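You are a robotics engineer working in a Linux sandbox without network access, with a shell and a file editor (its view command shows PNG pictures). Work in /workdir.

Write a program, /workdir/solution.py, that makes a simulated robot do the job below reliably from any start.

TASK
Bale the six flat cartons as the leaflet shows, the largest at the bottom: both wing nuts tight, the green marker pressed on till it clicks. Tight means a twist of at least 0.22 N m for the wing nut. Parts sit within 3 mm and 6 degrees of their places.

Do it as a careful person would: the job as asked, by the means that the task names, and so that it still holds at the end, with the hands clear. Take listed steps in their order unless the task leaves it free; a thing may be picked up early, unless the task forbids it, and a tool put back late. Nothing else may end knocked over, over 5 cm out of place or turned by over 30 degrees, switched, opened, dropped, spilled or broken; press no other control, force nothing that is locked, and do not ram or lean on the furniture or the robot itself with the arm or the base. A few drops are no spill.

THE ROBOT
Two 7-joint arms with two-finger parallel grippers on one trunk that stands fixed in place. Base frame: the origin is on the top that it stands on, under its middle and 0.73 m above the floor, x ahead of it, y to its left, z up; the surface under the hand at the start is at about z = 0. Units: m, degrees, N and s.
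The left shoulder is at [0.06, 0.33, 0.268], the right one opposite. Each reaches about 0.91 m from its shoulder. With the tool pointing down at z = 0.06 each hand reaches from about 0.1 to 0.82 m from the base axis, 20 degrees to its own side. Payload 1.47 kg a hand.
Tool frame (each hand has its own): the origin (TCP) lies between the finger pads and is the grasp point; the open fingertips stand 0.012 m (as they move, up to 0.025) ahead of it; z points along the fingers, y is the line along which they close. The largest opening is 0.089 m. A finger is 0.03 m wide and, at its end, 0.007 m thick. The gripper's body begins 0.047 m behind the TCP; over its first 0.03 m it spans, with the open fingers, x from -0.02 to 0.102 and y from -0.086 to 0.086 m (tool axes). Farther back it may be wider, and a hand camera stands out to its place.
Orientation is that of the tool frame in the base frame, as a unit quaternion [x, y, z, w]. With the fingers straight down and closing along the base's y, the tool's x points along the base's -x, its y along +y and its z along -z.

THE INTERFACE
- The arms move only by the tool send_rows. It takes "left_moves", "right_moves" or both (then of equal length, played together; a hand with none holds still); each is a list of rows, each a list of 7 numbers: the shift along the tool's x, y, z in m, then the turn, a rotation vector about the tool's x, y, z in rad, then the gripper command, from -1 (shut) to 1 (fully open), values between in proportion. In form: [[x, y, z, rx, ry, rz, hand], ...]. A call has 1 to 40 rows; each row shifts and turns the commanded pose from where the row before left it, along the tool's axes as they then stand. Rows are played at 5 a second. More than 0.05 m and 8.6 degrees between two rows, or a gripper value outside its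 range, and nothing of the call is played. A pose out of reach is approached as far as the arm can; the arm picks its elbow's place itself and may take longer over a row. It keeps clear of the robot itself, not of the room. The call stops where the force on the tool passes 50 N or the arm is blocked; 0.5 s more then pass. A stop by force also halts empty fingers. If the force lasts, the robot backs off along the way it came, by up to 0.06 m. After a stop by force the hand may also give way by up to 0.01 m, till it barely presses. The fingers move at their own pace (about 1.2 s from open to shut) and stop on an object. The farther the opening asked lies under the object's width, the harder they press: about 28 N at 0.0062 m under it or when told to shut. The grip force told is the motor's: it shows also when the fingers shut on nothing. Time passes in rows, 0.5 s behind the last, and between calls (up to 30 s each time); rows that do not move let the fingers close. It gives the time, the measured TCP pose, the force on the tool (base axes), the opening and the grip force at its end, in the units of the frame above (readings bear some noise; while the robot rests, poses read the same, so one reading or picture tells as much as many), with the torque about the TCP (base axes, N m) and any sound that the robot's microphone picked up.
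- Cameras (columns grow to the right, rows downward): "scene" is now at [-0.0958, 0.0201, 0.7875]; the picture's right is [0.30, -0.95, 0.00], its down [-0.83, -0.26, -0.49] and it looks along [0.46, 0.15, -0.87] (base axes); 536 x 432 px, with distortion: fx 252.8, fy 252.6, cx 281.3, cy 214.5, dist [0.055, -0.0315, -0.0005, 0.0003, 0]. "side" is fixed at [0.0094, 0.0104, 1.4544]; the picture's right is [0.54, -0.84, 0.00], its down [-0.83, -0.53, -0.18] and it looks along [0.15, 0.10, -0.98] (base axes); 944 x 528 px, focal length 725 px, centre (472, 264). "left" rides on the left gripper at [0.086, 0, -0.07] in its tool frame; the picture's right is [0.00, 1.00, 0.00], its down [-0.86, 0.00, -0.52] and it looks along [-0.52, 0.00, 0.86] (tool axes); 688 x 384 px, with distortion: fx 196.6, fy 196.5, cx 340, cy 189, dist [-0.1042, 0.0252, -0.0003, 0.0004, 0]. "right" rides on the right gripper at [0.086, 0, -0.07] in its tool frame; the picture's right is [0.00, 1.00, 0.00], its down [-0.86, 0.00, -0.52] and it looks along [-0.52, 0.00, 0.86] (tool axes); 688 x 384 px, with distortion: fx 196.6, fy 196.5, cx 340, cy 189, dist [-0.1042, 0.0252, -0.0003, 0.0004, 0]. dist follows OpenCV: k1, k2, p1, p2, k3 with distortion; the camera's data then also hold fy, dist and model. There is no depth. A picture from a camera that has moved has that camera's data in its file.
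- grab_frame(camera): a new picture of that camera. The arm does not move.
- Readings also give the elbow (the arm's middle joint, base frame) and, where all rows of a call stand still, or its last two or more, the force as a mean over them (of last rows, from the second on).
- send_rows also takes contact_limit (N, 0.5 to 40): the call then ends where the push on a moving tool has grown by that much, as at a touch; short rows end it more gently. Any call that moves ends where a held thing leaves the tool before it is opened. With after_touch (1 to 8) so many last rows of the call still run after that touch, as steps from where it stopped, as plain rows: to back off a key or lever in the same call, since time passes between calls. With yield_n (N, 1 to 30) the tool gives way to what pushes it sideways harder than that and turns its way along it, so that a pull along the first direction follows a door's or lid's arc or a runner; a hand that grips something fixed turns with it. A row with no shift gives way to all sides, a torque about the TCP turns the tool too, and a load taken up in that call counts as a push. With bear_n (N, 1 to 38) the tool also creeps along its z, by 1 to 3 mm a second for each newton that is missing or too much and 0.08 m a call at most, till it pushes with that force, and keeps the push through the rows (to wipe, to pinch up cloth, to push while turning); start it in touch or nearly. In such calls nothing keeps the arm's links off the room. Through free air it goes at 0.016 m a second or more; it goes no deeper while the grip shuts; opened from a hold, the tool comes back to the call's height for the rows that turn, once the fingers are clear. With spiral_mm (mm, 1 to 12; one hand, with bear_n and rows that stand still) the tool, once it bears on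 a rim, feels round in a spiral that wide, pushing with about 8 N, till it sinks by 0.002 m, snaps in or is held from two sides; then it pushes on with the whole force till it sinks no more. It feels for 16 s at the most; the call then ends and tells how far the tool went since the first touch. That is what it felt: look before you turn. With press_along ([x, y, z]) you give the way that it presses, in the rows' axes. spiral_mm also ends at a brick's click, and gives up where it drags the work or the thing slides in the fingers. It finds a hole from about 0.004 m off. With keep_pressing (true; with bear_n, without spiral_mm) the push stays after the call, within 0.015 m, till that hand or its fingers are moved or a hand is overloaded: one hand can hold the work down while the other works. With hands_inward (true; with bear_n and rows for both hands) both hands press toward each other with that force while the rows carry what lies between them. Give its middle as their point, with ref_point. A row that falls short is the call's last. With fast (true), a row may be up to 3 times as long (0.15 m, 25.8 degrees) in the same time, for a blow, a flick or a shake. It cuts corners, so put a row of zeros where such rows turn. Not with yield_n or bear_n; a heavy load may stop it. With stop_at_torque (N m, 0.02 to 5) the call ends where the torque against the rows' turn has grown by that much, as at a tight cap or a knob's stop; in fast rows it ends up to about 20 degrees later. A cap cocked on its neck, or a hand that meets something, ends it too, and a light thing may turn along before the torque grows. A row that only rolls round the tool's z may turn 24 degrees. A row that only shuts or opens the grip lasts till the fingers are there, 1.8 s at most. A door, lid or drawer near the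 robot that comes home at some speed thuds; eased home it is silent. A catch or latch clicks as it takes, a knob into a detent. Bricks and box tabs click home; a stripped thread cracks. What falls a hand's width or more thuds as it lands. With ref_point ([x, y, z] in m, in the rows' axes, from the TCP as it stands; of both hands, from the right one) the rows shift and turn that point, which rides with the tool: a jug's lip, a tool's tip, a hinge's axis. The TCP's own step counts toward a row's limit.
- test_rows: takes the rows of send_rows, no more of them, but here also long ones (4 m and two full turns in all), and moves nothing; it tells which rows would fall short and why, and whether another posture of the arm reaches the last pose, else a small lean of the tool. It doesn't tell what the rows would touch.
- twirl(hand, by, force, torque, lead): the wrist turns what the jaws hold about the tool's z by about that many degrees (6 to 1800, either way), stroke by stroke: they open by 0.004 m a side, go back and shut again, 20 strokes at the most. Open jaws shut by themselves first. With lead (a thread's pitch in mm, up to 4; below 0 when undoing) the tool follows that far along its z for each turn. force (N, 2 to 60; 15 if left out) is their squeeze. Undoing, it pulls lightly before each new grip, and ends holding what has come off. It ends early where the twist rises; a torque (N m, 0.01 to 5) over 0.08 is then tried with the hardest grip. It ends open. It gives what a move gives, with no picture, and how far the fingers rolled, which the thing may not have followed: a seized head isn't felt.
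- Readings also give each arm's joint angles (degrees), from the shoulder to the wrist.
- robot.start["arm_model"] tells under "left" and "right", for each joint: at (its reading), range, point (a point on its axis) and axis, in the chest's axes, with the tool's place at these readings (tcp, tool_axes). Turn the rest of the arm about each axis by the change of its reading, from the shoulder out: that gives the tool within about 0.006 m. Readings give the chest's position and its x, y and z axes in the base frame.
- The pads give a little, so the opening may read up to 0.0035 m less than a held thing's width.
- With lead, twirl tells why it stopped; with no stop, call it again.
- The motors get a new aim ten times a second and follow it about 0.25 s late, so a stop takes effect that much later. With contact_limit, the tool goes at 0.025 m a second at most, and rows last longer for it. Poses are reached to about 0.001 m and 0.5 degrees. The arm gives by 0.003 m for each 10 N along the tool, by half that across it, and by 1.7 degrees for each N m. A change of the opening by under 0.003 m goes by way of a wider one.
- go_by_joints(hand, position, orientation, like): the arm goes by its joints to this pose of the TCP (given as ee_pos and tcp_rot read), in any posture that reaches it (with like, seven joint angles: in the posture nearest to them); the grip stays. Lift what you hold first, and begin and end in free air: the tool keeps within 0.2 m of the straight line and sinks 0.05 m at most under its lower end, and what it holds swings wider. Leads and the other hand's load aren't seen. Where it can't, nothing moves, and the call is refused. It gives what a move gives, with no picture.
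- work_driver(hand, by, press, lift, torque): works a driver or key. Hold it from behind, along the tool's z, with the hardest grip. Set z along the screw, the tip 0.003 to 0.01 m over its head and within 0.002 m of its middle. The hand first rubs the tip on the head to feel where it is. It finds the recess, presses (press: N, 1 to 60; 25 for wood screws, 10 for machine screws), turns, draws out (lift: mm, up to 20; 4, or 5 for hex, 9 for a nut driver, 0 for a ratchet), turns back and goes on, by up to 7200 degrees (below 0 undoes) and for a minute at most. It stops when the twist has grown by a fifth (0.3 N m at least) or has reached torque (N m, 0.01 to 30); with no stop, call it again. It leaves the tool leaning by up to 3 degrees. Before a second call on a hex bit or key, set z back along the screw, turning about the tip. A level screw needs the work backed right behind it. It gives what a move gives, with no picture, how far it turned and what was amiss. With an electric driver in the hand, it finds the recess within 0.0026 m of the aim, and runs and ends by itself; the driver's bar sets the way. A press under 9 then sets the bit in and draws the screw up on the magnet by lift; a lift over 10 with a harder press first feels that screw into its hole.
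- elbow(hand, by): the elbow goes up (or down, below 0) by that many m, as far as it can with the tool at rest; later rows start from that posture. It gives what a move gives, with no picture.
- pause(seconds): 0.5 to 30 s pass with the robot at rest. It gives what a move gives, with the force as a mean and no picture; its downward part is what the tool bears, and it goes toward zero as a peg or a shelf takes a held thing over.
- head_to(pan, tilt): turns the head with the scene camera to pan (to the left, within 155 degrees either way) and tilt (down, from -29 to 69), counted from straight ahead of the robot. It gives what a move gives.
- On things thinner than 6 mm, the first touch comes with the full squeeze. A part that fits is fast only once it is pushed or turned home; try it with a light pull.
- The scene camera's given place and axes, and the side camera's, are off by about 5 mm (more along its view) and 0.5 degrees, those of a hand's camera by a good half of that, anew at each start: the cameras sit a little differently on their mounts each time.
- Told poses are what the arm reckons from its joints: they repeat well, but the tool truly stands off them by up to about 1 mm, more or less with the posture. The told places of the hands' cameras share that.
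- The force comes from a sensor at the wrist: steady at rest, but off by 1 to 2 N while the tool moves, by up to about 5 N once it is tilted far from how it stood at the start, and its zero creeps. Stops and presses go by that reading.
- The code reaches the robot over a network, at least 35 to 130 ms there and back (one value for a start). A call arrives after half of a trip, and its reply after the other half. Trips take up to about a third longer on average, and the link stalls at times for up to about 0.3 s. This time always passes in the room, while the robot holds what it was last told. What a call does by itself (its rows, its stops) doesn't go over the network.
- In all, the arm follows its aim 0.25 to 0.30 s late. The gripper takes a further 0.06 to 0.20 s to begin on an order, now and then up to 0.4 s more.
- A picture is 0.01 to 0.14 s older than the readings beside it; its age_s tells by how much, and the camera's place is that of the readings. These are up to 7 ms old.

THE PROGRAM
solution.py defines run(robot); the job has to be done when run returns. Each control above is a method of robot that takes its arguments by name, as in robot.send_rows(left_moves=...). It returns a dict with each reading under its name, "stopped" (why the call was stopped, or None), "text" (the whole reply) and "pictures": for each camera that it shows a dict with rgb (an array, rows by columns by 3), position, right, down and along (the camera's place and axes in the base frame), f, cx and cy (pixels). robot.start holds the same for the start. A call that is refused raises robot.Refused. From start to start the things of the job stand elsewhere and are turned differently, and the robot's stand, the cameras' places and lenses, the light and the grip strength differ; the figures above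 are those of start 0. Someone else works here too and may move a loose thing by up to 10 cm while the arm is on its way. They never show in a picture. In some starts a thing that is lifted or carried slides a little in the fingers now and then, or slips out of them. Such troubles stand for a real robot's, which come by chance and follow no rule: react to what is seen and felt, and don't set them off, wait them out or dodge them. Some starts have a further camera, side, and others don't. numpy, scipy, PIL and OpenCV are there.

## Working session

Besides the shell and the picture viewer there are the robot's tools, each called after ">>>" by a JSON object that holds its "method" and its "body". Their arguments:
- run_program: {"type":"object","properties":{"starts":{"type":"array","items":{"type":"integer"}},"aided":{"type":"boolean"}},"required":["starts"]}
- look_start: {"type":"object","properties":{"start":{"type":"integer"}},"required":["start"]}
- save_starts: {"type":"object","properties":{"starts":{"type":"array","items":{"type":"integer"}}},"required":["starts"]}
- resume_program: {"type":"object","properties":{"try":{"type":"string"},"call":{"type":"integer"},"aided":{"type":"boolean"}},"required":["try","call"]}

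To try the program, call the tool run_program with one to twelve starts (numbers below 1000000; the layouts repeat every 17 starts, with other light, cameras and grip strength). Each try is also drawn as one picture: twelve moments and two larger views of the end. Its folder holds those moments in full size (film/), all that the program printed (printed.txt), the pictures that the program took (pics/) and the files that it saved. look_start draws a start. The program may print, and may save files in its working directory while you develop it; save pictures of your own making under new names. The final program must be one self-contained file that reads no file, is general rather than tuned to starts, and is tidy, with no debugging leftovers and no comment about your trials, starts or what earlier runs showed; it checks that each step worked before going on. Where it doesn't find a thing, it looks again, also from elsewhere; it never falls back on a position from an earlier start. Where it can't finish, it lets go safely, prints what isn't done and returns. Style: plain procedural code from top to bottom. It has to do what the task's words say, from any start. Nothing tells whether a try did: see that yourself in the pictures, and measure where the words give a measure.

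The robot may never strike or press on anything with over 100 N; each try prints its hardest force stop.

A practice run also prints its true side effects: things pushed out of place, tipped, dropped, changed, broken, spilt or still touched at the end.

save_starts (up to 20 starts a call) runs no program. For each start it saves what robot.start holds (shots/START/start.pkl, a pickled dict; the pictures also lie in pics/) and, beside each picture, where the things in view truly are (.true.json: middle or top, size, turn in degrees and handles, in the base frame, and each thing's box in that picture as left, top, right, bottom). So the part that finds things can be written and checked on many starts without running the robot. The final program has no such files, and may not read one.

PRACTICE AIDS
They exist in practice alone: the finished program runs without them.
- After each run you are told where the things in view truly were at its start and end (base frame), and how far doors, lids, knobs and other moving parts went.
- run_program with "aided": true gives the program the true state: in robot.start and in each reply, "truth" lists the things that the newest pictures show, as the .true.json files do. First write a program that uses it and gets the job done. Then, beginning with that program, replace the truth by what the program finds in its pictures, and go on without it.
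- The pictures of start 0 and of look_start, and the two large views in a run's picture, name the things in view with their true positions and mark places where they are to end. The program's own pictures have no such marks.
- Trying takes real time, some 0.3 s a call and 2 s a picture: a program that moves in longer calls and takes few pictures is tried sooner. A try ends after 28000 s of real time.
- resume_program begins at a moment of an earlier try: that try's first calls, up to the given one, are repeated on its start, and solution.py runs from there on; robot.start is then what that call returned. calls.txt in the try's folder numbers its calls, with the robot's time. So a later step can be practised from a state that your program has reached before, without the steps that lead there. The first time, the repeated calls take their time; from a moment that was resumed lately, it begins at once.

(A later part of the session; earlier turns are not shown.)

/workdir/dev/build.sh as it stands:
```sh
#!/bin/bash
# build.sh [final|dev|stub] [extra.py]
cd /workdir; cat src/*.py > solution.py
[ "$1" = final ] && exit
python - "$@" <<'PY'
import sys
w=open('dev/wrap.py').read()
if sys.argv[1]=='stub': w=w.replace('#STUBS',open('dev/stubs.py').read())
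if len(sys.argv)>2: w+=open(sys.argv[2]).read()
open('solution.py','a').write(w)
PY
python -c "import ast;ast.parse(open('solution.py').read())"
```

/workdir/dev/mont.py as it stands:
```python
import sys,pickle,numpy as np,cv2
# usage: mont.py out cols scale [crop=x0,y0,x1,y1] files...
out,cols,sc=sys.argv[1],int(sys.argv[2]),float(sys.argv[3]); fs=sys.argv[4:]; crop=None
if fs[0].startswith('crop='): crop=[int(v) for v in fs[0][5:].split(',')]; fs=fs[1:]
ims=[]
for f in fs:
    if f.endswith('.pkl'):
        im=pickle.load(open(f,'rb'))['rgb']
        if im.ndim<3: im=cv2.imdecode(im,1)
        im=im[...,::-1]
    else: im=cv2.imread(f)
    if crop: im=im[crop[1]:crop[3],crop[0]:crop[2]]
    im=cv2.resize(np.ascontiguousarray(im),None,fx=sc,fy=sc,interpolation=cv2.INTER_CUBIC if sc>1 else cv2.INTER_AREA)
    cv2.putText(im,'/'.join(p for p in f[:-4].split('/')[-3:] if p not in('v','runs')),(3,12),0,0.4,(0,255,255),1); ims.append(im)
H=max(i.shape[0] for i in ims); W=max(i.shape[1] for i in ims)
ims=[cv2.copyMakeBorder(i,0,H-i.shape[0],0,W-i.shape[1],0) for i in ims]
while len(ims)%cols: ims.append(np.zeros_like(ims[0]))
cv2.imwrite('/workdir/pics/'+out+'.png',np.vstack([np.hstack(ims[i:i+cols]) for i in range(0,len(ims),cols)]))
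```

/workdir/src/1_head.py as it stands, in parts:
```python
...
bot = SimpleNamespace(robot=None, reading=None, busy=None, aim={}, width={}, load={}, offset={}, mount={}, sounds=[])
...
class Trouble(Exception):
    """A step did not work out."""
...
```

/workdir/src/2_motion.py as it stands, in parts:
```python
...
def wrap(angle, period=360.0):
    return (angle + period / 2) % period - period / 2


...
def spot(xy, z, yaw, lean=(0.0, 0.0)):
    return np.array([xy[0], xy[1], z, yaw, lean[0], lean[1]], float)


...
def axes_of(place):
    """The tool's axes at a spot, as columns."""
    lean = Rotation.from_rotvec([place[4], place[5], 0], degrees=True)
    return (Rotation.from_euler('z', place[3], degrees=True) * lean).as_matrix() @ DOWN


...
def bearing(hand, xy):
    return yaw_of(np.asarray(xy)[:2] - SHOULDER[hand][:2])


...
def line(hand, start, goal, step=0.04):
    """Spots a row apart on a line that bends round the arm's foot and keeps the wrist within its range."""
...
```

>>> {"method": "run_program", "body": {"starts": [17,18,19,20,21,22,23,24,25,26,27,28], "aided": true}}

```text
start 17: the program ran to its end; ended at 128 s after 68 calls; force stops 0; side effects: none; picture: runs/026_start17/film.png
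truly, at the start (base frame, m): guide post middle [0.221, -0.111, 0.043], turned 90.0 degrees; guide post middle [0.269, -0.111, 0.043], turned 90.0 degrees; guide post middle [0.221, -0.159, 0.043], turned 90.0 degrees; guide post middle [0.269, -0.159, 0.043], turned 90.0 degrees; large flat carton middle [0.315, 0.522, 0.098], turned 0.0 degrees; large flat carton middle [0.315, 0.454, 0.098], turned 0.0 degrees; medium flat carton middle [0.315, 0.492, 0.086], turned 0.0 degrees; medium flat carton middle [0.315, 0.39, 0.086], turned 0.0 degrees; small flat carton middle [0.315, 0.424, 0.073], turned 0.0 degrees; small flat carton middle [0.315, 0.356, 0.073], turned 0.0 degrees; press bar middle [0.239, -0.042, 0.014], turned 5.0 degrees; wing nut middle [0.348, -0.128, 0.012], turned -134.0 degrees; wing nut middle [0.431, -0.255, 0.012], turned -138.0 degrees; bale marker middle [0.528, -0.098, 0.009], turned -40.0 degrees; leaflet middle [0.57, 0.197, 0.133], turned -95.0 degrees; green return box lid flap middle [0.33, -0.375, 0.002], turned to -0.0 degrees (shut 90.0, open 0.0)
truly, at the end (base frame, m): guide post middle [0.221, -0.111, 0.043], turned 90.0 degrees; guide post middle [0.269, -0.111, 0.043], turned 90.0 degrees; guide post middle [0.221, -0.159, 0.043], turned 90.0 degrees; guide post middle [0.269, -0.159, 0.043], turned 90.0 degrees; large flat carton middle [0.315, 0.522, 0.098], turned 0.0 degrees; large flat carton middle [0.315, 0.454, 0.098], turned 0.0 degrees; medium flat carton middle [0.315, 0.492, 0.086], turned 0.0 degrees; medium flat carton middle [0.315, 0.39, 0.086], turned 0.0 degrees; small flat carton middle [0.315, 0.424, 0.073], turned 0.0 degrees; small flat carton middle [0.315, 0.356, 0.073], turned 0.0 degrees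; press bar middle [0.239, -0.042, 0.014], turned 5.0 degrees; wing nut middle [0.348, -0.128, 0.012], turned -134.0 degrees; wing nut middle [0.431, -0.255, 0.012], turned -138.0 degrees; bale marker middle [0.528, -0.098, 0.009], turned -40.0 degrees; green return box lid flap middle [0.33, -0.375, 0.002], turned to -0.0 degrees (shut 90.0, open 0.0); green return box left lid wing middle [0.232, -0.453, 0.002], turned to 0.0 degrees (shut 90.0, open 0.0)
truly, parts that move: green return box lid flap turns from 90 (shut) to 0 (open) degrees: -0 at the start, -0 to -0 on the way, -0 at the end; green return box left back ear turns from 90 (shut) to 0 (open) degrees: 0 at the start, 0 to 0 on the way, 0 at the end; green return box left side turns from 90 (shut) to 0 (open) degrees: -0 at the start, -0 to -0 on the way, -0 at the end; green return box lid turns from 90 (shut) to 0 (open) degrees: -0 at the start, -0 to -0 on the way, -0 at the end; green return box left lid wing turns from 90 (shut) to 0 (open) degrees: 0 at the start, 0 to 0 on the way, 0 at the end
Not finished: no hand can get at the bar
EXC Trouble('no hand can get at the bar') 68
events []

start 18: the program ran to its end; ended at 146 s after 73 calls; force stops 0; side effects: none; picture: runs/026_start18/film.png
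truly, at the start (base frame, m): guide post middle [0.221, -0.161, 0.043], turned 90.0 degrees; guide post middle [0.269, -0.161, 0.043], turned 90.0 degrees; guide post middle [0.221, -0.209, 0.043], turned 90.0 degrees; guide post middle [0.269, -0.209, 0.043], turned 90.0 degrees; large flat carton middle [0.315, 0.472, 0.098], turned 0.0 degrees; large flat carton middle [0.315, 0.404, 0.098], turned 0.0 degrees; medium flat carton middle [0.315, 0.442, 0.086], turned 0.0 degrees; medium flat carton middle [0.315, 0.34, 0.086], turned 0.0 degrees; small flat carton middle [0.315, 0.374, 0.073], turned 0.0 degrees; small flat carton middle [0.315, 0.306, 0.073], turned 0.0 degrees; press bar middle [0.34, -0.1, 0.014], turned -7.0 degrees; wing nut middle [0.209, -0.278, 0.012], turned 68.0 degrees; wing nut middle [0.296, -0.264, 0.012], turned 113.0 degrees; bale marker middle [0.462, -0.189, 0.009], turned 140.0 degrees; leaflet middle [0.563, 0.194, 0.133], turned -89.0 degrees
truly, at the end (base frame, m): guide post middle [0.221, -0.161, 0.043], turned 90.0 degrees; guide post middle [0.269, -0.161, 0.043], turned 90.0 degrees; guide post middle [0.221, -0.209, 0.043], turned 90.0 degrees; guide post middle [0.269, -0.209, 0.043], turned 90.0 degrees; large flat carton middle [0.315, 0.472, 0.098], turned 0.0 degrees; large flat carton middle [0.315, 0.404, 0.098], turned 0.0 degrees; medium flat carton middle [0.315, 0.442, 0.086], turned 0.0 degrees; medium flat carton middle [0.315, 0.34, 0.086], turned 0.0 degrees; small flat carton middle [0.315, 0.374, 0.073], turned 0.0 degrees; small flat carton middle [0.315, 0.306, 0.073], turned 0.0 degrees; press bar middle [0.34, -0.1, 0.014], turned -7.0 degrees; wing nut middle [0.209, -0.278, 0.012], turned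 68.0 degrees; wing nut middle [0.296, -0.264, 0.012], turned 113.0 degrees; bale marker middle [0.462, -0.189, 0.009], turned 140.0 degrees; green return box lid flap middle [0.33, -0.425, 0.002], turned to -0.0 degrees (shut 90.0, open 0.0); green return box left lid wing middle [0.232, -0.503, 0.002], turned to 0.0 degrees (shut 90.0, open 0.0)
truly, parts that move: green return box left back ear turns from 90 (shut) to 0 (open) degrees: 0 at the start, 0 to 0 on the way, 0 at the end; green return box left lid wing turns from 90 (shut) to 0 (open) degrees: 0 at the start, 0 to 0 on the way, 0 at the end; green return box lid flap turns from 90 (shut) to 0 (open) degrees: -0 at the start, -0 to -0 on the way, -0 at the end; green return box lid turns from 90 (shut) to 0 (open) degrees: -0 at the start, -0 to -0 on the way, -0 at the end
Not finished: the arm was held up on its way
EXC Trouble('the arm was held up on its way') 73
events []

start 19: the program ran to its end; ended at 184 s after 98 calls; force stops 0; side effects: none; picture: runs/026_start19/film.png
truly, at the start (base frame, m): guide post middle [0.221, -0.161, 0.043], turned 90.0 degrees; guide post middle [0.269, -0.161, 0.043], turned 90.0 degrees; guide post middle [0.221, -0.209, 0.043], turned 90.0 degrees; guide post middle [0.269, -0.209, 0.043], turned 90.0 degrees; large flat carton middle [0.315, 0.472, 0.098], turned 0.0 degrees; large flat carton middle [0.315, 0.404, 0.098], turned 0.0 degrees; medium flat carton middle [0.315, 0.442, 0.086], turned 0.0 degrees; medium flat carton middle [0.315, 0.34, 0.086], turned 0.0 degrees; small flat carton middle [0.315, 0.374, 0.073], turned 0.0 degrees; small flat carton middle [0.315, 0.306, 0.073], turned 0.0 degrees; press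 bar middle [0.215, -0.096, 0.014], turned 2.0 degrees; wing nut middle [0.38, -0.279, 0.012], turned 95.0 degrees; wing nut middle [0.44, -0.128, 0.012], turned -96.0 degrees; bale marker middle [0.645, -0.139, 0.009], turned 47.0 degrees; leaflet middle [0.58, 0.137, 0.133], turned -97.0 degrees
truly, at the end (base frame, m): guide post middle [0.221, -0.161, 0.043], turned 90.0 degrees; guide post middle [0.269, -0.161, 0.043], turned 90.0 degrees; guide post middle [0.221, -0.209, 0.043], turned 90.0 degrees; guide post middle [0.269, -0.209, 0.043], turned 90.0 degrees; large flat carton middle [0.315, 0.472, 0.098], turned 0.0 degrees; large flat carton middle [0.315, 0.404, 0.098], turned 0.0 degrees; medium flat carton middle [0.315, 0.442, 0.086], turned 0.0 degrees; medium flat carton middle [0.315, 0.34, 0.086], turned 0.0 degrees; small flat carton middle [0.315, 0.374, 0.073], turned 0.0 degrees; small flat carton middle [0.315, 0.306, 0.073], turned 0.0 degrees; press bar middle [0.215, -0.096, 0.014], turned 2.0 degrees; wing nut middle [0.38, -0.279, 0.012], turned 95.0 degrees; wing nut middle [0.44, -0.128, 0.012], turned -96.0 degrees; bale marker middle [0.645, -0.139, 0.009], turned 47.0 degrees; green return box left back ear middle [0.219, -0.594, 0.002], turned to 0.0 degrees (shut 90.0, open 0.0); green return box left lid wing middle [0.232, -0.503, 0.002], turned to 0.0 degrees (shut 90.0, open 0.0)
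truly, parts that move: green return box left back ear turns from 90 (shut) to 0 (open) degrees: 0 at the start, 0 to 0 on the way, 0 at the end; green return box left lid wing turns from 90 (shut) to 0 (open) degrees: 0 at the start, 0 to 0 on the way, 0 at the end; green return box lid flap turns from 90 (shut) to 0 (open) degrees: -0 at the start, -0 to -0 on the way, -0 at the end; green return box lid turns from 90 (shut) to 0 (open) degrees: -0 at the start, -0 to -0 on the way, -0 at the end; green return box right lid wing turns from 90 (shut) to 0 (open) degrees: 0 at the start, 0 to 0 on the way, 0 at the end
events []

start 20: the program ran to its end; ended at 164 s after 96 calls; force stops 0; side effects: none; picture: runs/026_start20/film.png
truly, at the start (base frame, m): guide post middle [0.171, -0.111, 0.043], turned 90.0 degrees; guide post middle [0.219, -0.111, 0.043], turned 90.0 degrees; guide post middle [0.171, -0.159, 0.043], turned 90.0 degrees; guide post middle [0.219, -0.159, 0.043], turned 90.0 degrees; large flat carton middle [0.265, 0.522, 0.098], turned 0.0 degrees; large flat carton middle [0.265, 0.454, 0.098], turned 0.0 degrees; medium flat carton middle [0.265, 0.492, 0.086], turned 0.0 degrees; medium flat carton middle [0.265, 0.39, 0.086], turned 0.0 degrees; small flat carton middle [0.265, 0.424, 0.073], turned 0.0 degrees; small flat carton middle [0.265, 0.356, 0.073], turned 0.0 degrees; press bar middle [0.257, -0.034, 0.014], turned -3.0 degrees; wing nut middle [0.334, -0.148, 0.012], turned -24.0 degrees; wing nut middle [0.343, -0.248, 0.012], turned 144.0 degrees; bale marker middle [0.396, -0.181, 0.009], turned 137.0 degrees; leaflet middle [0.554, 0.109, 0.133], turned -94.0 degrees
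truly, at the end (base frame, m): guide post middle [0.171, -0.111, 0.043], turned 90.0 degrees; guide post middle [0.219, -0.111, 0.043], turned 90.0 degrees; guide post middle [0.171, -0.159, 0.043], turned 90.0 degrees; guide post middle [0.219, -0.159, 0.043], turned 90.0 degrees; large flat carton middle [0.265, 0.522, 0.098], turned 0.0 degrees; large flat carton middle [0.265, 0.454, 0.098], turned 0.0 degrees; medium flat carton middle [0.265, 0.492, 0.086], turned 0.0 degrees; medium flat carton middle [0.265, 0.39, 0.086], turned 0.0 degrees; small flat carton middle [0.265, 0.424, 0.073], turned 0.0 degrees; small flat carton middle [0.265, 0.356, 0.073], turned 0.0 degrees; press bar middle [0.257, -0.034, 0.014], turned -3.0 degrees; wing nut middle [0.334, -0.148, 0.012], turned -24.0 degrees; wing nut middle [0.343, -0.248, 0.012], turned 144.0 degrees; bale marker middle [0.396, -0.181, 0.009], turned 137.0 degrees; green return box back wall middle [0.28, -0.541, 0.002], turned to -0.0 degrees (shut 90.0, open 0.0); green return box middle [0.28, -0.632, 0.002], turned 0.0 degrees
truly, parts that move: green return box back wall turns from 90 (shut) to 0 (open) degrees: -0 at the start, -0 to -0 on the way, -0 at the end; green return box lid flap turns from 90 (shut) to 0 (open) degrees: -0 at the start, -0 to -0 on the way, -0 at the end; green return box right lid wing turns from 90 (shut) to 0 (open) degrees: 0 at the start, 0 to 0 on the way, 0 at the end; green return box left lid wing turns from 90 (shut) to 0 (open) degrees: 0 at the start, 0 to 0 on the way, 0 at the end
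events []

start 21: the program ran to its end; ended at 140 s after 77 calls; force stops 0; side effects: none; picture: runs/026_start21/film.png
truly, at the start (base frame, m): guide post middle [0.221, -0.111, 0.043], turned 90.0 degrees; guide post middle [0.269, -0.111, 0.043], turned 90.0 degrees; guide post middle [0.221, -0.159, 0.043], turned 90.0 degrees; guide post middle [0.269, -0.159, 0.043], turned 90.0 degrees; large flat carton middle [0.315, 0.522, 0.098], turned 0.0 degrees; large flat carton middle [0.315, 0.454, 0.098], turned 0.0 degrees; medium flat carton middle [0.315, 0.492, 0.086], turned 0.0 degrees; medium flat carton middle [0.315, 0.39, 0.086], turned 0.0 degrees; small flat carton middle [0.315, 0.424, 0.073], turned 0.0 degrees; small flat carton middle [0.315, 0.356, 0.073], turned 0.0 degrees; press bar middle [0.363, -0.028, 0.014], turned -5.0 degrees; wing nut middle [0.159, -0.205, 0.012], turned -10.0 degrees; wing nut middle [0.379, -0.1, 0.012], turned 84.0 degrees; bale marker middle [0.499, -0.106, 0.009], turned 80.0 degrees; leaflet middle [0.614, 0.15, 0.133], turned -90.0 degrees
truly, at the end (base frame, m): guide post middle [0.221, -0.111, 0.043], turned 90.0 degrees; guide post middle [0.269, -0.111, 0.043], turned 90.0 degrees; guide post middle [0.221, -0.159, 0.043], turned 90.0 degrees; guide post middle [0.269, -0.159, 0.043], turned 90.0 degrees; large flat carton middle [0.315, 0.522, 0.098], turned 0.0 degrees; large flat carton middle [0.315, 0.454, 0.098], turned 0.0 degrees; medium flat carton middle [0.315, 0.492, 0.086], turned 0.0 degrees; medium flat carton middle [0.315, 0.39, 0.086], turned 0.0 degrees; small flat carton middle [0.315, 0.424, 0.073], turned 0.0 degrees; small flat carton middle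 [0.315, 0.356, 0.073], turned 0.0 degrees; press bar middle [0.363, -0.028, 0.014], turned -5.0 degrees; wing nut middle [0.159, -0.205, 0.012], turned -10.0 degrees; wing nut middle [0.379, -0.1, 0.012], turned 84.0 degrees; bale marker middle [0.499, -0.106, 0.009], turned 80.0 degrees; green return box lid flap middle [0.33, -0.375, 0.002], turned to -0.0 degrees (shut 90.0, open 0.0); green return box left lid wing middle [0.232, -0.453, 0.002], turned to 0.0 degrees (shut 90.0, open 0.0)
truly, parts that move: green return box left back ear turns from 90 (shut) to 0 (open) degrees: 0 at the start, 0 to 0 on the way, 0 at the end; green return box left side turns from 90 (shut) to 0 (open) degrees: -0 at the start, -0 to -0 on the way, -0 at the end; green return box lid flap turns from 90 (shut) to 0 (open) degrees: -0 at the start, -0 to -0 on the way, -0 at the end; green return box lid turns from 90 (shut) to 0 (open) degrees: -0 at the start, -0 to -0 on the way, -0 at the end; green return box left lid wing turns from 90 (shut) to 0 (open) degrees: 0 at the start, 0 to 0 on the way, 0 at the end
Not finished: the arm was held up on its way
EXC Trouble('the arm was held up on its way') 77
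events []

start 22: the program ran to its end; ended at 167 s after 95 calls; force stops 0; side effects: none; picture: runs/026_start22/film.png
truly, at the start (base frame, m): guide post middle [0.221, -0.161, 0.043], turned 90.0 degrees; guide post middle [0.269, -0.161, 0.043], turned 90.0 degrees; guide post middle [0.221, -0.209, 0.043], turned 90.0 degrees; guide post middle [0.269, -0.209, 0.043], turned 90.0 degrees; large flat carton middle [0.315, 0.472, 0.098], turned 0.0 degrees; large flat carton middle [0.315, 0.404, 0.098], turned 0.0 degrees; medium flat carton middle [0.315, 0.442, 0.086], turned 0.0 degrees; medium flat carton middle [0.315, 0.34, 0.086], turned 0.0 degrees; small flat carton middle [0.315, 0.374, 0.073], turned 0.0 degrees; small flat carton middle [0.315, 0.306, 0.073], turned 0.0 degrees; press bar middle [0.313, -0.304, 0.014], turned -13.0 degrees; wing nut middle [0.327, -0.135, 0.012], turned -109.0 degrees; wing nut middle [0.406, -0.131, 0.012], turned -146.0 degrees; bale marker middle [0.429, -0.206, 0.009], turned 39.0 degrees; leaflet middle [0.578, 0.051, 0.133], turned -95.0 degrees
truly, at the end (base frame, m): guide post middle [0.221, -0.161, 0.043], turned 90.0 degrees; guide post middle [0.269, -0.161, 0.043], turned 90.0 degrees; guide post middle [0.221, -0.209, 0.043], turned 90.0 degrees; guide post middle [0.269, -0.209, 0.043], turned 90.0 degrees; large flat carton middle [0.315, 0.472, 0.098], turned 0.0 degrees; large flat carton middle [0.315, 0.404, 0.098], turned 0.0 degrees; medium flat carton middle [0.315, 0.442, 0.086], turned 0.0 degrees; medium flat carton middle [0.315, 0.34, 0.086], turned 0.0 degrees; small flat carton middle [0.315, 0.374, 0.073], turned 0.0 degrees; small flat carton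 middle [0.315, 0.306, 0.073], turned 0.0 degrees; press bar middle [0.313, -0.304, 0.014], turned -13.0 degrees; wing nut middle [0.327, -0.135, 0.012], turned -109.0 degrees; wing nut middle [0.406, -0.131, 0.012], turned -146.0 degrees; bale marker middle [0.429, -0.206, 0.009], turned 39.0 degrees; green return box left back ear middle [0.22, -0.594, 0.002], turned to 0.0 degrees (shut 90.0, open 0.0); green return box left lid wing middle [0.232, -0.503, 0.002], turned to 0.0 degrees (shut 90.0, open 0.0)
truly, parts that move: green return box left back ear turns from 90 (shut) to 0 (open) degrees: 0 at the start, 0 to 0 on the way, 0 at the end; green return box left lid wing turns from 90 (shut) to 0 (open) degrees: 0 at the start, 0 to 0 on the way, 0 at the end; green return box lid flap turns from 90 (shut) to 0 (open) degrees: -0 at the start, -0 to -0 on the way, -0 at the end; green return box lid turns from 90 (shut) to 0 (open) degrees: -0 at the start, -0 to -0 on the way, -0 at the end
events []

start 23: the program ran to its end; ended at 173 s after 97 calls; force stops 0; side effects: none; picture: runs/026_start23/film.png
truly, at the start (base frame, m): guide post middle [0.221, 0.039, 0.043], turned 90.0 degrees; guide post middle [0.269, 0.039, 0.043], turned 90.0 degrees; guide post middle [0.221, -0.009, 0.043], turned 90.0 degrees; guide post middle [0.269, -0.009, 0.043], turned 90.0 degrees; large flat carton middle [0.315, 0.672, 0.098], turned 0.0 degrees; large flat carton middle [0.315, 0.604, 0.098], turned 0.0 degrees; medium flat carton middle [0.315, 0.642, 0.086], turned 0.0 degrees; medium flat carton middle [0.315, 0.54, 0.086], turned 0.0 degrees; small flat carton middle [0.315, 0.574, 0.073], turned 0.0 degrees; small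 flat carton middle [0.315, 0.506, 0.073], turned 0.0 degrees; press bar middle [0.119, -0.07, 0.014], turned -71.0 degrees; wing nut middle [0.332, -0.031, 0.012], turned 120.0 degrees; wing nut middle [0.397, 0.027, 0.012], turned 148.0 degrees; bale marker middle [0.519, -0.023, 0.009], turned 10.0 degrees; green return box lid flap middle [0.33, -0.225, 0.002], turned to -0.0 degrees (shut 90.0, open 0.0)
truly, at the end (base frame, m): guide post middle [0.221, 0.039, 0.043], turned 90.0 degrees; guide post middle [0.269, 0.039, 0.043], turned 90.0 degrees; guide post middle [0.221, -0.009, 0.043], turned 90.0 degrees; guide post middle [0.269, -0.009, 0.043], turned 90.0 degrees; large flat carton middle [0.315, 0.672, 0.098], turned 0.0 degrees; large flat carton middle [0.315, 0.604, 0.098], turned 0.0 degrees; medium flat carton middle [0.315, 0.642, 0.086], turned 0.0 degrees; medium flat carton middle [0.315, 0.54, 0.086], turned 0.0 degrees; small flat carton middle [0.315, 0.574, 0.073], turned 0.0 degrees; small flat carton middle [0.315, 0.506, 0.073], turned 0.0 degrees; press bar middle [0.119, -0.07, 0.014], turned -71.0 degrees; wing nut middle [0.332, -0.031, 0.012], turned 120.0 degrees; wing nut middle [0.397, 0.027, 0.012], turned 148.0 degrees; bale marker middle [0.519, -0.023, 0.009], turned 10.0 degrees; green return box left front ear middle [0.219, -0.569, 0.002], turned to -0.0 degrees (shut 90.0, open 0.0); green return box front wall middle [0.33, -0.572, 0.002], turned to -0.0 degrees (shut 90.0, open 0.0)
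truly, parts that move: green return box lid flap turns from 90 (shut) to 0 (open) degrees: -0 at the start, -0 to -0 on the way, -0 at the end; green return box left front ear turns from 90 (shut) to 0 (open) degrees: -0 at the start, -0 to -0 on the way, -0 at the end; green return box left side turns from 90 (shut) to 0 (open) degrees: -0 at the start, -0 to -0 on the way, -0 at the end; green return box front wall turns from 90 (shut) to 0 (open) degrees: -0 at the start, -0 to -0 on the way, -0 at the end; green return box lid turns from 90 (shut) to 0 (open) degrees: -0 at the start, -0 to -0 on the way, -0 at the end; green return box left lid wing turns from 90 (shut) to 0 (open) degrees: 0 at the start, 0 to 0 on the way, 0 at the end; green return box right lid wing turns from 90 (shut) to 0 (open) degrees: 0 at the start, 0 to 0 on the way, 0 at the end
events []

start 24: the program ran to its end; ended at 178 s after 97 calls; force stops 0; side effects: none; picture: runs/026_start24/film.png
truly, at the start (base frame, m): guide post middle [0.221, -0.161, 0.043], turned 90.0 degrees; guide post middle [0.269, -0.161, 0.043], turned 90.0 degrees; guide post middle [0.221, -0.209, 0.043], turned 90.0 degrees; guide post middle [0.269, -0.209, 0.043], turned 90.0 degrees; large flat carton middle [0.315, 0.472, 0.098], turned 0.0 degrees; large flat carton middle [0.315, 0.404, 0.098], turned 0.0 degrees; medium flat carton middle [0.315, 0.442, 0.086], turned 0.0 degrees; medium flat carton middle [0.315, 0.34, 0.086], turned 0.0 degrees; small flat carton middle [0.315, 0.374, 0.073], turned 0.0 degrees; small flat carton middle [0.315, 0.306, 0.073], turned 0.0 degrees; press bar middle [0.328, -0.094, 0.014], turned 0.0 degrees; wing nut middle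 [0.41, -0.159, 0.012], turned -71.0 degrees; wing nut middle [0.546, -0.088, 0.012], turned -166.0 degrees; bale marker middle [0.491, -0.188, 0.009], turned -6.0 degrees; leaflet middle [0.578, 0.174, 0.133], turned -84.0 degrees
truly, at the end (base frame, m): guide post middle [0.221, -0.161, 0.043], turned 90.0 degrees; guide post middle [0.269, -0.161, 0.043], turned 90.0 degrees; guide post middle [0.221, -0.209, 0.043], turned 90.0 degrees; guide post middle [0.269, -0.209, 0.043], turned 90.0 degrees; large flat carton middle [0.315, 0.472, 0.098], turned 0.0 degrees; large flat carton middle [0.315, 0.404, 0.098], turned 0.0 degrees; medium flat carton middle [0.315, 0.442, 0.086], turned 0.0 degrees; medium flat carton middle [0.315, 0.34, 0.086], turned 0.0 degrees; small flat carton middle [0.315, 0.374, 0.073], turned 0.0 degrees; small flat carton middle [0.315, 0.306, 0.073], turned 0.0 degrees; press bar middle [0.328, -0.094, 0.014], turned 0.0 degrees; wing nut middle [0.41, -0.159, 0.012], turned -71.0 degrees; wing nut middle [0.546, -0.088, 0.012], turned -166.0 degrees; bale marker middle [0.491, -0.188, 0.009], turned -6.0 degrees; green return box left back ear middle [0.219, -0.594, 0.002], turned to 0.0 degrees (shut 90.0, open 0.0); green return box left lid wing middle [0.232, -0.503, 0.002], turned to 0.0 degrees (shut 90.0, open 0.0)
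truly, parts that move: green return box left back ear turns from 90 (shut) to 0 (open) degrees: 0 at the start, 0 to 0 on the way, 0 at the end; green return box left lid wing turns from 90 (shut) to 0 (open) degrees: 0 at the start, 0 to 0 on the way, 0 at the end; green return box lid flap turns from 90 (shut) to 0 (open) degrees: -0 at the start, -0 to -0 on the way, -0 at the end; green return box lid turns from 90 (shut) to 0 (open) degrees: -0 at the start, -0 to -0 on the way, -0 at the end; green return box right lid wing turns from 90 (shut) to 0 (open) degrees: 0 at the start, 0 to 0 on the way, 0 at the end
events []

start 25: the program ran to its end; ended at 179 s after 96 calls; force stops 0; side effects: none; picture: runs/026_start25/film.png
truly, at the start (base frame, m): guide post middle [0.221, -0.161, 0.043], turned 90.0 degrees; guide post middle [0.269, -0.161, 0.043], turned 90.0 degrees; guide post middle [0.221, -0.209, 0.043], turned 90.0 degrees; guide post middle [0.269, -0.209, 0.043], turned 90.0 degrees; large flat carton middle [0.315, 0.472, 0.098], turned 0.0 degrees; large flat carton middle [0.315, 0.404, 0.098], turned 0.0 degrees; medium flat carton middle [0.315, 0.442, 0.086], turned 0.0 degrees; medium flat carton middle [0.315, 0.34, 0.086], turned 0.0 degrees; small flat carton middle [0.315, 0.374, 0.073], turned 0.0 degrees; small flat carton middle [0.315, 0.306, 0.073], turned 0.0 degrees; press bar middle [0.314, -0.095, 0.014], turned 6.0 degrees; wing nut middle [0.32, -0.259, 0.012], turned -135.0 degrees; wing nut middle [0.494, -0.192, 0.012], turned 101.0 degrees; bale marker middle [0.51, -0.25, 0.009], turned 12.0 degrees; leaflet middle [0.589, 0.158, 0.133], turned -93.0 degrees
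truly, at the end (base frame, m): guide post middle [0.221, -0.161, 0.043], turned 90.0 degrees; guide post middle [0.269, -0.161, 0.043], turned 90.0 degrees; guide post middle [0.221, -0.209, 0.043], turned 90.0 degrees; guide post middle [0.269, -0.209, 0.043], turned 90.0 degrees; large flat carton middle [0.315, 0.472, 0.098], turned 0.0 degrees; large flat carton middle [0.315, 0.404, 0.098], turned 0.0 degrees; medium flat carton middle [0.315, 0.442, 0.086], turned 0.0 degrees; medium flat carton middle [0.315, 0.34, 0.086], turned 0.0 degrees; small flat carton middle [0.315, 0.374, 0.073], turned 0.0 degrees; small flat carton middle [0.315, 0.306, 0.073], turned 0.0 degrees; press bar middle [0.314, -0.095, 0.014], turned 6.0 degrees; wing nut middle [0.32, -0.259, 0.012], turned -135.0 degrees; wing nut middle [0.494, -0.192, 0.012], turned 101.0 degrees; bale marker middle [0.51, -0.25, 0.009], turned 12.0 degrees; green return box left back ear middle [0.219, -0.594, 0.002], turned to 0.0 degrees (shut 90.0, open 0.0); green return box left lid wing middle [0.232, -0.503, 0.002], turned to 0.0 degrees (shut 90.0, open 0.0)
truly, parts that move: green return box left back ear turns from 90 (shut) to 0 (open) degrees: 0 at the start, 0 to 0 on the way, 0 at the end; green return box left lid wing turns from 90 (shut) to 0 (open) degrees: 0 at the start, 0 to 0 on the way, 0 at the end; green return box lid flap turns from 90 (shut) to 0 (open) degrees: -0 at the start, -0 to -0 on the way, -0 at the end; green return box lid turns from 90 (shut) to 0 (open) degrees: -0 at the start, -0 to -0 on the way, -0 at the end; green return box right lid wing turns from 90 (shut) to 0 (open) degrees: 0 at the start, 0 to 0 on the way, 0 at the end
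events []

start 26: the program ran to its end; ended at 188 s after 97 calls; force stops 0; side effects: none; picture: runs/026_start26/film.png
truly, at the start (base frame, m): guide post middle [0.221, -0.161, 0.043], turned 90.0 degrees; guide post middle [0.269, -0.161, 0.043], turned 90.0 degrees; guide post middle [0.221, -0.209, 0.043], turned 90.0 degrees; guide post middle [0.269, -0.209, 0.043], turned 90.0 degrees; large flat carton middle [0.315, 0.472, 0.098], turned 0.0 degrees; large flat carton middle [0.315, 0.404, 0.098], turned 0.0 degrees; medium flat carton middle [0.315, 0.442, 0.086], turned 0.0 degrees; medium flat carton middle [0.315, 0.34, 0.086], turned 0.0 degrees; small flat carton middle [0.315, 0.374, 0.073], turned 0.0 degrees; small flat carton middle [0.315, 0.306, 0.073], turned 0.0 degrees; press bar middle [0.345, -0.088, 0.014], turned -1.0 degrees; wing nut middle [0.459, -0.147, 0.012], turned 82.0 degrees; wing nut middle [0.482, -0.273, 0.012], turned -135.0 degrees; bale marker middle [0.605, -0.121, 0.009], turned 27.0 degrees; leaflet middle [0.594, 0.161, 0.133], turned -93.0 degrees; green return box lid flap middle [0.33, -0.425, 0.002], turned to -0.0 degrees (shut 90.0, open 0.0)
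truly, at the end (base frame, m): guide post middle [0.221, -0.161, 0.043], turned 90.0 degrees; guide post middle [0.269, -0.161, 0.043], turned 90.0 degrees; guide post middle [0.221, -0.209, 0.043], turned 90.0 degrees; guide post middle [0.269, -0.209, 0.043], turned 90.0 degrees; large flat carton middle [0.315, 0.472, 0.098], turned 0.0 degrees; large flat carton middle [0.315, 0.404, 0.098], turned 0.0 degrees; medium flat carton middle [0.315, 0.442, 0.086], turned 0.0 degrees; medium flat carton middle [0.315, 0.34, 0.086], turned 0.0 degrees; small flat carton middle [0.315, 0.374, 0.073], turned 0.0 degrees; small flat carton middle [0.315, 0.306, 0.073], turned 0.0 degrees; press bar middle [0.345, -0.088, 0.014], turned -1.0 degrees; wing nut middle [0.459, -0.147, 0.012], turned 82.0 degrees; wing nut middle [0.482, -0.273, 0.012], turned -135.0 degrees; bale marker middle [0.605, -0.121, 0.009], turned 27.0 degrees; green return box left back ear middle [0.22, -0.594, 0.002], turned to 0.0 degrees (shut 90.0, open 0.0); green return box left lid wing middle [0.232, -0.503, 0.002], turned to 0.0 degrees (shut 90.0, open 0.0)
truly, parts that move: green return box lid flap turns from 90 (shut) to 0 (open) degrees: -0 at the start, -0 to -0 on the way, -0 at the end; green return box left back ear turns from 90 (shut) to 0 (open) degrees: 0 at the start, 0 to 0 on the way, 0 at the end; green return box left lid wing turns from 90 (shut) to 0 (open) degrees: 0 at the start, 0 to 0 on the way, 0 at the end; green return box lid turns from 90 (shut) to 0 (open) degrees: -0 at the start, -0 to -0 on the way, -0 at the end; green return box right lid wing turns from 90 (shut) to 0 (open) degrees: 0 at the start, 0 to 0 on the way, 0 at the end
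events []

start 27: the program ran to its end; ended at 167 s after 96 calls; force stops 0; side effects: none; picture: runs/026_start27/film.png
truly, at the start (base frame, m): guide post middle [0.221, -0.161, 0.043], turned 90.0 degrees; guide post middle [0.269, -0.161, 0.043], turned 90.0 degrees; guide post middle [0.221, -0.209, 0.043], turned 90.0 degrees; guide post middle [0.269, -0.209, 0.043], turned 90.0 degrees; large flat carton middle [0.315, 0.472, 0.098], turned 0.0 degrees; large flat carton middle [0.315, 0.404, 0.098], turned 0.0 degrees; medium flat carton middle [0.315, 0.442, 0.086], turned 0.0 degrees; medium flat carton middle [0.315, 0.34, 0.086], turned 0.0 degrees; small flat carton middle [0.315, 0.374, 0.073], turned 0.0 degrees; small flat carton middle [0.315, 0.306, 0.073], turned 0.0 degrees; press bar middle [0.262, -0.096, 0.014], turned -179.0 degrees; wing nut middle [0.268, -0.284, 0.012], turned -70.0 degrees; wing nut middle [0.511, -0.129, 0.012], turned -103.0 degrees; bale marker middle [0.445, -0.155, 0.009], turned -5.0 degrees; leaflet middle [0.565, 0.14, 0.133], turned -94.0 degrees
truly, at the end (base frame, m): guide post middle [0.221, -0.161, 0.043], turned 90.0 degrees; guide post middle [0.269, -0.161, 0.043], turned 90.0 degrees; guide post middle [0.221, -0.209, 0.043], turned 90.0 degrees; guide post middle [0.269, -0.209, 0.043], turned 90.0 degrees; large flat carton middle [0.315, 0.472, 0.098], turned 0.0 degrees; large flat carton middle [0.315, 0.404, 0.098], turned 0.0 degrees; medium flat carton middle [0.315, 0.442, 0.086], turned 0.0 degrees; medium flat carton middle [0.315, 0.34, 0.086], turned 0.0 degrees; small flat carton middle [0.315, 0.374, 0.073], turned 0.0 degrees; small flat carton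 middle [0.315, 0.306, 0.073], turned 0.0 degrees; press bar middle [0.262, -0.096, 0.014], turned -179.0 degrees; wing nut middle [0.268, -0.284, 0.012], turned -70.0 degrees; wing nut middle [0.511, -0.129, 0.012], turned -103.0 degrees; bale marker middle [0.445, -0.155, 0.009], turned -5.0 degrees; green return box left back ear middle [0.219, -0.594, 0.002], turned to 0.0 degrees (shut 90.0, open 0.0); green return box left lid wing middle [0.232, -0.503, 0.002], turned to 0.0 degrees (shut 90.0, open 0.0)
truly, parts that move: green return box left back ear turns from 90 (shut) to 0 (open) degrees: 0 at the start, 0 to 0 on the way, 0 at the end; green return box left lid wing turns from 90 (shut) to 0 (open) degrees: 0 at the start, 0 to 0 on the way, 0 at the end; green return box lid flap turns from 90 (shut) to 0 (open) degrees: -0 at the start, -0 to -0 on the way, -0 at the end; green return box lid turns from 90 (shut) to 0 (open) degrees: -0 at the start, -0 to -0 on the way, -0 at the end
events []

start 28: the program ran to its end; ended at 130 s after 64 calls; force stops 0; side effects: none; picture: runs/026_start28/film.png
truly, at the start (base frame, m): guide post middle [0.221, -0.211, 0.043], turned 90.0 degrees; guide post middle [0.269, -0.211, 0.043], turned 90.0 degrees; guide post middle [0.221, -0.259, 0.043], turned 90.0 degrees; guide post middle [0.269, -0.259, 0.043], turned 90.0 degrees; large flat carton middle [0.315, 0.422, 0.098], turned 0.0 degrees; large flat carton middle [0.315, 0.354, 0.098], turned 0.0 degrees; medium flat carton middle [0.315, 0.392, 0.086], turned 0.0 degrees; medium flat carton middle [0.315, 0.29, 0.086], turned 0.0 degrees; small flat carton middle [0.315, 0.324, 0.073], turned 0.0 degrees;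 small flat carton middle [0.315, 0.256, 0.073], turned 0.0 degrees; press bar middle [0.336, -0.363, 0.014], turned -176.0 degrees; wing nut middle [0.344, -0.17, 0.012], turned 92.0 degrees; wing nut middle [0.405, -0.157, 0.012], turned 42.0 degrees; bale marker middle [0.44, -0.23, 0.009], turned -174.0 degrees; leaflet middle [0.58, 0.061, 0.133], turned -100.0 degrees; green return box lid flap middle [0.33, -0.475, 0.002], turned to -0.0 degrees (shut 90.0, open 0.0)
truly, at the end (base frame, m): guide post middle [0.221, -0.211, 0.043], turned 90.0 degrees; guide post middle [0.269, -0.211, 0.043], turned 90.0 degrees; guide post middle [0.221, -0.259, 0.043], turned 90.0 degrees; guide post middle [0.269, -0.259, 0.043], turned 90.0 degrees; large flat carton middle [0.315, 0.422, 0.098], turned 0.0 degrees; large flat carton middle [0.315, 0.354, 0.098], turned 0.0 degrees; medium flat carton middle [0.315, 0.392, 0.086], turned 0.0 degrees; medium flat carton middle [0.315, 0.29, 0.086], turned 0.0 degrees; small flat carton middle [0.315, 0.324, 0.073], turned 0.0 degrees; small flat carton middle [0.315, 0.256, 0.073], turned 0.0 degrees; press bar middle [0.336, -0.363, 0.014], turned -176.0 degrees; wing nut middle [0.344, -0.17, 0.012], turned 92.0 degrees; wing nut middle [0.405, -0.157, 0.012], turned 42.0 degrees; bale marker middle [0.44, -0.23, 0.009], turned -174.0 degrees; green return box left lid wing middle [0.232, -0.553, 0.002], turned to 0.0 degrees (shut 90.0, open 0.0); green return box lid flap middle [0.33, -0.475, 0.002], turned to -0.0 degrees (shut 90.0, open 0.0)
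truly, parts that move: green return box lid flap turns from 90 (shut) to 0 (open) degrees: -0 at the start, -0 to -0 on the way, -0 at the end; green return box left lid wing turns from 90 (shut) to 0 (open) degrees: 0 at the start, 0 to 0 on the way, 0 at the end; green return box left back ear turns from 90 (shut) to 0 (open) degrees: 0 at the start, 0 to 0 on the way, 0 at the end; green return box lid turns from 90 (shut) to 0 (open) degrees: -0 at the start, -0 to -0 on the way, -0 at the end
Not finished: the arm was held up on its way
EXC Trouble('the arm was held up on its way') 64
events []
```

```bash
cd /workdir; for s in 18 21 28; do echo == $s; grep -v '^ *File\|^    \|Traceback' runs/026_start$s/log.txt | tail -7 | cut -c1-260; done; grep -v '^ *File\|^    \|Traceback' runs/026_start17/log.txt | tail -4 | cut -c1-200
```

```text
== 18
  72   142.0    look 19 take_bar
  72   142.0    > locate bar [ 0.34 -0.1  -7.  ]
  72   142.0      truth ([0.34, -0.1, 0.014], -7.0, 0)
  72   142.0    < locate [ 0.34 -0.1  -7.  ]
  73   142.0    . l 16  [0.2299, -0.2635, 0.129] w 0.036 F [0.0, -0.3, 0.2] Mz 0.0 J [42, 42, 44, 85, -31, 65, -12]  
<run_path>.Trouble: the arm was held up on its way

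== 21
  74   128.4      truth ([0.379, -0.1, 0.012], 84.0, 0)
  74   128.4    < locate [ 0.379 -0.1   84.   ]
  75   128.4    . r 17  [0.2399, -0.5707, 0.3301] w 0.0365 F [0.2, 0.1, 0.4] Mz 0.0 J [-39, -36, -10, 131, -6, 84, -47]  
  76   132.5    . l 1  [0.2398, 0.5695, 0.331] w 0.036 F [0.2, 0.0, 0.1] Mz -0.01 J [-19, -39, -23, 131, -15, 86, 76]  
  77   134.1    . l 29  [0.1658, -0.1725, 0.1076] w 0.036 F [-0.1, 0.0, 0.0] Mz -0.01 J [45, 20, 35, 116, -15, 48, 78]  
<run_path>.Trouble: the arm was held up on its way

== 28
  60   111.6    offset [0.     0.     0.0003]
  61   111.6    . r 31  [0.2407, -0.5702, 0.3309] w 0.089 F [0.3, 0.1, 0.1] Mz -0.01 J [-40, -36, -9, 131, -6, 84, -54]  
  62   118.8    . l 1  [0.2393, 0.5697, 0.331] w 0.032 F [0.0, -0.2, -0.1] Mz 0.0 J [-31, -37, -16, 131, -10, 85, 70]  
  63   120.4    . l 40  [0.2256, -0.1871, 0.1351] w 0.032 F [-0.2, -0.1, 0.5] Mz 0.02 J [55, 21, 19, 107, -8, 54, -52]  
  64   129.1    . l 2  [0.226, -0.1875, 0.135] w 0.032 F [-0.2, 0.0, 0.1] Mz 0.0 J [55, 21, 19, 107, -8, 54, -52]  
<run_path>.Trouble: the arm was held up on its way

  68   127.9      truth ([0.221, -0.111, 0.043], 90.0, 0)
  68   127.9    < locate [ 0.221 -0.111  0.   ]
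<run_path>.Trouble: no hand can get at the bar
```

```bash
cd /workdir && tail -3 runs/026_start28/calls.txt | cut -c1-400; tail -2 runs/026_start21/calls.txt | cut -c1-400; tail -1 runs/026_start18/calls.txt | cut -c1-400; ls runs/026_start28/film | tail -3; python dev/mont.py m 3 0.7 $(for s in 18 21 28; do ls runs/026_start$s/film/* | tail -1; done); grep -h "take_post\|^.*left.*post" runs/025_start11/log.txt | head -3; grep -A3 "> take post" runs/025_start11/log.txt | grep '\. l' | cut -c1-200 | head
```

```text
62 120.4 s send_rows
63 129.1 s send_rows
64 129.9 s send_rows
76 134.1 s send_rows
77 140.3 s send_rows
73 145.7 s send_rows
09_102s.png
10_119s.png
11_130s.png
  52    93.7        look 14 take_post
  56   100.6      > fit left post [0.417 0.11 ] 0.057375132427291226 0.02 0.003
  59   105.9        look 15 fit_leftpost
  49    86.8        . l 19  [0.2207, -0.2584, 0.1303] w 0.0324 F [-0.4, -0.1, 0.1] Mz 0.0 J [-82, -36, 149, 88, 20, 61, 17]  
  50    91.5        . l 0 elbow [0.2205, -0.2586, 0.1307] w 0.0324 F [-0.1, 0.0, 0.0] Mz 0.0 J [-89, -34, 159, 89, 14, 60, 21]  
  64   111.5        . l 12  [0.2686, -0.2587, 0.1312] w 0.0316 F [-0.2, -0.1, 0.5] Mz 0.0 J [-85, -40, 147, 83, 23, 64, -62]  
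  65   114.6        . l 0 elbow [0.2684, -0.2586, 0.1311] w 0.0316 F [-0.2, 0.2, 0.0] Mz -0.01 J [-92, -37, 156, 84, 16, 62, -59]  
  79   133.4        . l 12  [0.2197, -0.2113, 0.1299] w 0.0316 F [-0.1, -0.3, 0.2] Mz 0.0 J [-68, -32, 134, 101, 26, 58, 27]  
  80   136.5        . l 0 elbow [0.2204, -0.2109, 0.1298] w 0.0316 F [-0.2, -0.2, 0.1] Mz 0.0 J [-96, -24, 168, 102, 6, 54, 40]  
  94   157.4        . l 11  [0.2703, -0.2113, 0.1298] w 0.0316 F [-0.1, 0.0, 0.4] Mz -0.01 J [-78, -33, 140, 97, 25, 60, -82]  
  95   160.4        . l 0 elbow [0.2705, -0.211, 0.1303] w 0.0316 F [-0.3, -0.3, 0.4] Mz 0.0 J [-87, -30, 151, 97, 17, 58, -77]  
```

View /workdir/pics/m.png

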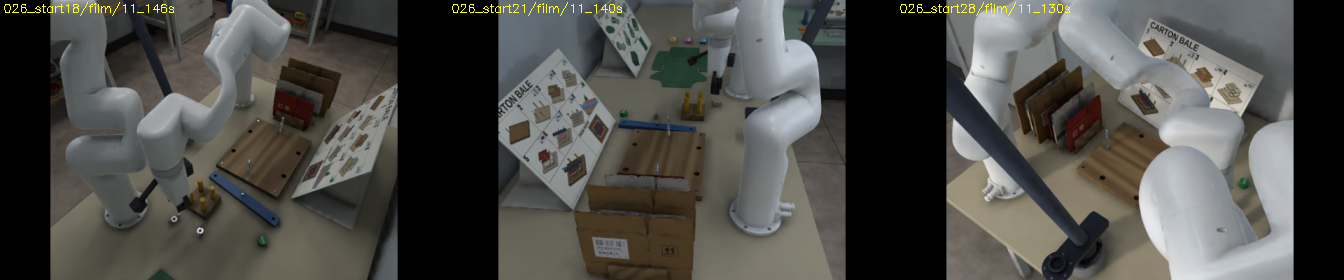

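```bash
cd /workdir && cat > dev/x3.py <<'EOF'
def rows_to(hand, goal):
    last, rows = bot.aim[hand], []
    for place in line(hand, last, goal, 0.045):
        axes = axes_of(last); turn = Rotation.from_matrix(axes.T @ axes_of(place)).as_rotvec()
        rows.append([*map(float, (place[:3] - last[:3]) @ axes), *map(float, turn), -0.3]); last = place
    return rows
def bale():
    first = True
    for xy in ((0.221, -0.211), (0.209, -0.278), (0.159, -0.205), (0.3, -0.3)):
        for roll_ in (60, 120, 180, 240, 300):
            goal = spot(xy, 0.10, bearing('left', xy) + roll_)
            r = bot.robot.test_rows(left_moves=rows_to('left', goal)[:40])
            print(xy, round(wrap(goal[3])), r['text'][:330 if first else 150].replace('\n', ' ')); first = False
    raise Trouble('end')
EOF
dev/build.sh stub dev/x3.py
```

```text
(no output)
```

>>> {"method": "resume_program", "body": {"try": "026_start28", "call": 62, "aided": true}}

```text
start 28: the program ran to its end; ended at 123 s after 20 calls; force stops 0; side effects: none; picture: runs/027_start28/film.png
truly, at the start (base frame, m): guide post middle [0.221, -0.211, 0.043], turned 90.0 degrees; guide post middle [0.269, -0.211, 0.043], turned 90.0 degrees; guide post middle [0.221, -0.259, 0.043], turned 90.0 degrees; guide post middle [0.269, -0.259, 0.043], turned 90.0 degrees; large flat carton middle [0.315, 0.422, 0.098], turned 0.0 degrees; large flat carton middle [0.315, 0.354, 0.098], turned 0.0 degrees; medium flat carton middle [0.315, 0.392, 0.086], turned 0.0 degrees; medium flat carton middle [0.315, 0.29, 0.086], turned 0.0 degrees; small flat carton middle [0.315, 0.324, 0.073], turned 0.0 degrees; small flat carton middle [0.315, 0.256, 0.073], turned 0.0 degrees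; press bar middle [0.336, -0.363, 0.014], turned -176.0 degrees; wing nut middle [0.344, -0.17, 0.012], turned 92.0 degrees; wing nut middle [0.405, -0.157, 0.012], turned 42.0 degrees; bale marker middle [0.44, -0.23, 0.009], turned -174.0 degrees; leaflet middle [0.58, 0.061, 0.133], turned -100.0 degrees; green return box lid flap middle [0.33, -0.475, 0.002], turned to -0.0 degrees (shut 90.0, open 0.0)
truly, at the end (base frame, m): guide post middle [0.221, -0.211, 0.043], turned 90.0 degrees; guide post middle [0.269, -0.211, 0.043], turned 90.0 degrees; guide post middle [0.221, -0.259, 0.043], turned 90.0 degrees; guide post middle [0.269, -0.259, 0.043], turned 90.0 degrees; large flat carton middle [0.315, 0.422, 0.098], turned 0.0 degrees; large flat carton middle [0.315, 0.354, 0.098], turned 0.0 degrees; medium flat carton middle [0.315, 0.392, 0.086], turned 0.0 degrees; medium flat carton middle [0.315, 0.29, 0.086], turned 0.0 degrees; small flat carton middle [0.315, 0.324, 0.073], turned 0.0 degrees; small flat carton middle [0.315, 0.256, 0.073], turned 0.0 degrees; press bar middle [0.336, -0.363, 0.014], turned -176.0 degrees; wing nut middle [0.344, -0.17, 0.012], turned 92.0 degrees; wing nut middle [0.405, -0.157, 0.012], turned 42.0 degrees; bale marker middle [0.44, -0.23, 0.009], turned -174.0 degrees; green return box left lid wing middle [0.232, -0.553, 0.002], turned to 0.0 degrees (shut 90.0, open 0.0); green return box left back ear middle [0.219, -0.644, 0.002], turned to 0.0 degrees (shut 90.0, open 0.0)
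truly, parts that move: green return box lid flap turns from 90 (shut) to 0 (open) degrees: -0 at the start, -0 to -0 on the way, -0 at the end; green return box left lid wing turns from 90 (shut) to 0 (open) degrees: 0 at the start, 0 to 0 on the way, 0 at the end; green return box left back ear turns from 90 (shut) to 0 (open) degrees: 0 at the start, 0 to 0 on the way, 0 at the end; green return box lid turns from 90 (shut) to 0 (open) degrees: -0 at the start, -0 to -0 on the way, -0 at the end
(0.221, -0.211) -13 every row is in reach
(0.221, -0.211) 47 every row is in reach
(0.221, -0.211) 107 every row is in reach
(0.221, -0.211) 167 every row is in reach
(0.221, -0.211) -133 every row is in reach
(0.209, -0.278) -16 every row is in reach
(0.209, -0.278) 44 every row is in reach
(0.209, -0.278) 104 every row is in reach
(0.209, -0.278) 164 every row is in reach
(0.209, -0.278) -136 every row is in reach
(0.159, -0.205) -20 every row is in reach
(0.159, -0.205) 40 every row is in reach
(0.159, -0.205) 100 every row is in reach
(0.159, -0.205) 160 left hand would fall short: row 36, 37 (row 36: the arm would meet the other arm; short by 0.019 m and 1.0 degrees; no clear posture reaches the last 
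(0.159, -0.205) -140 left hand would fall short: row 29 (row 29: the arm would meet the other arm; short by 0.024 m and 1.0 degrees; no clear posture reaches the last pose
(0.3, -0.3) -9 every row is in reach
(0.3, -0.3) 51 every row is in reach
(0.3, -0.3) 111 every row is in reach
(0.3, -0.3) 171 every row is in reach
(0.3, -0.3) -129 every row is in reach
Not finished: end
EXC Trouble('end') 20
events []
```

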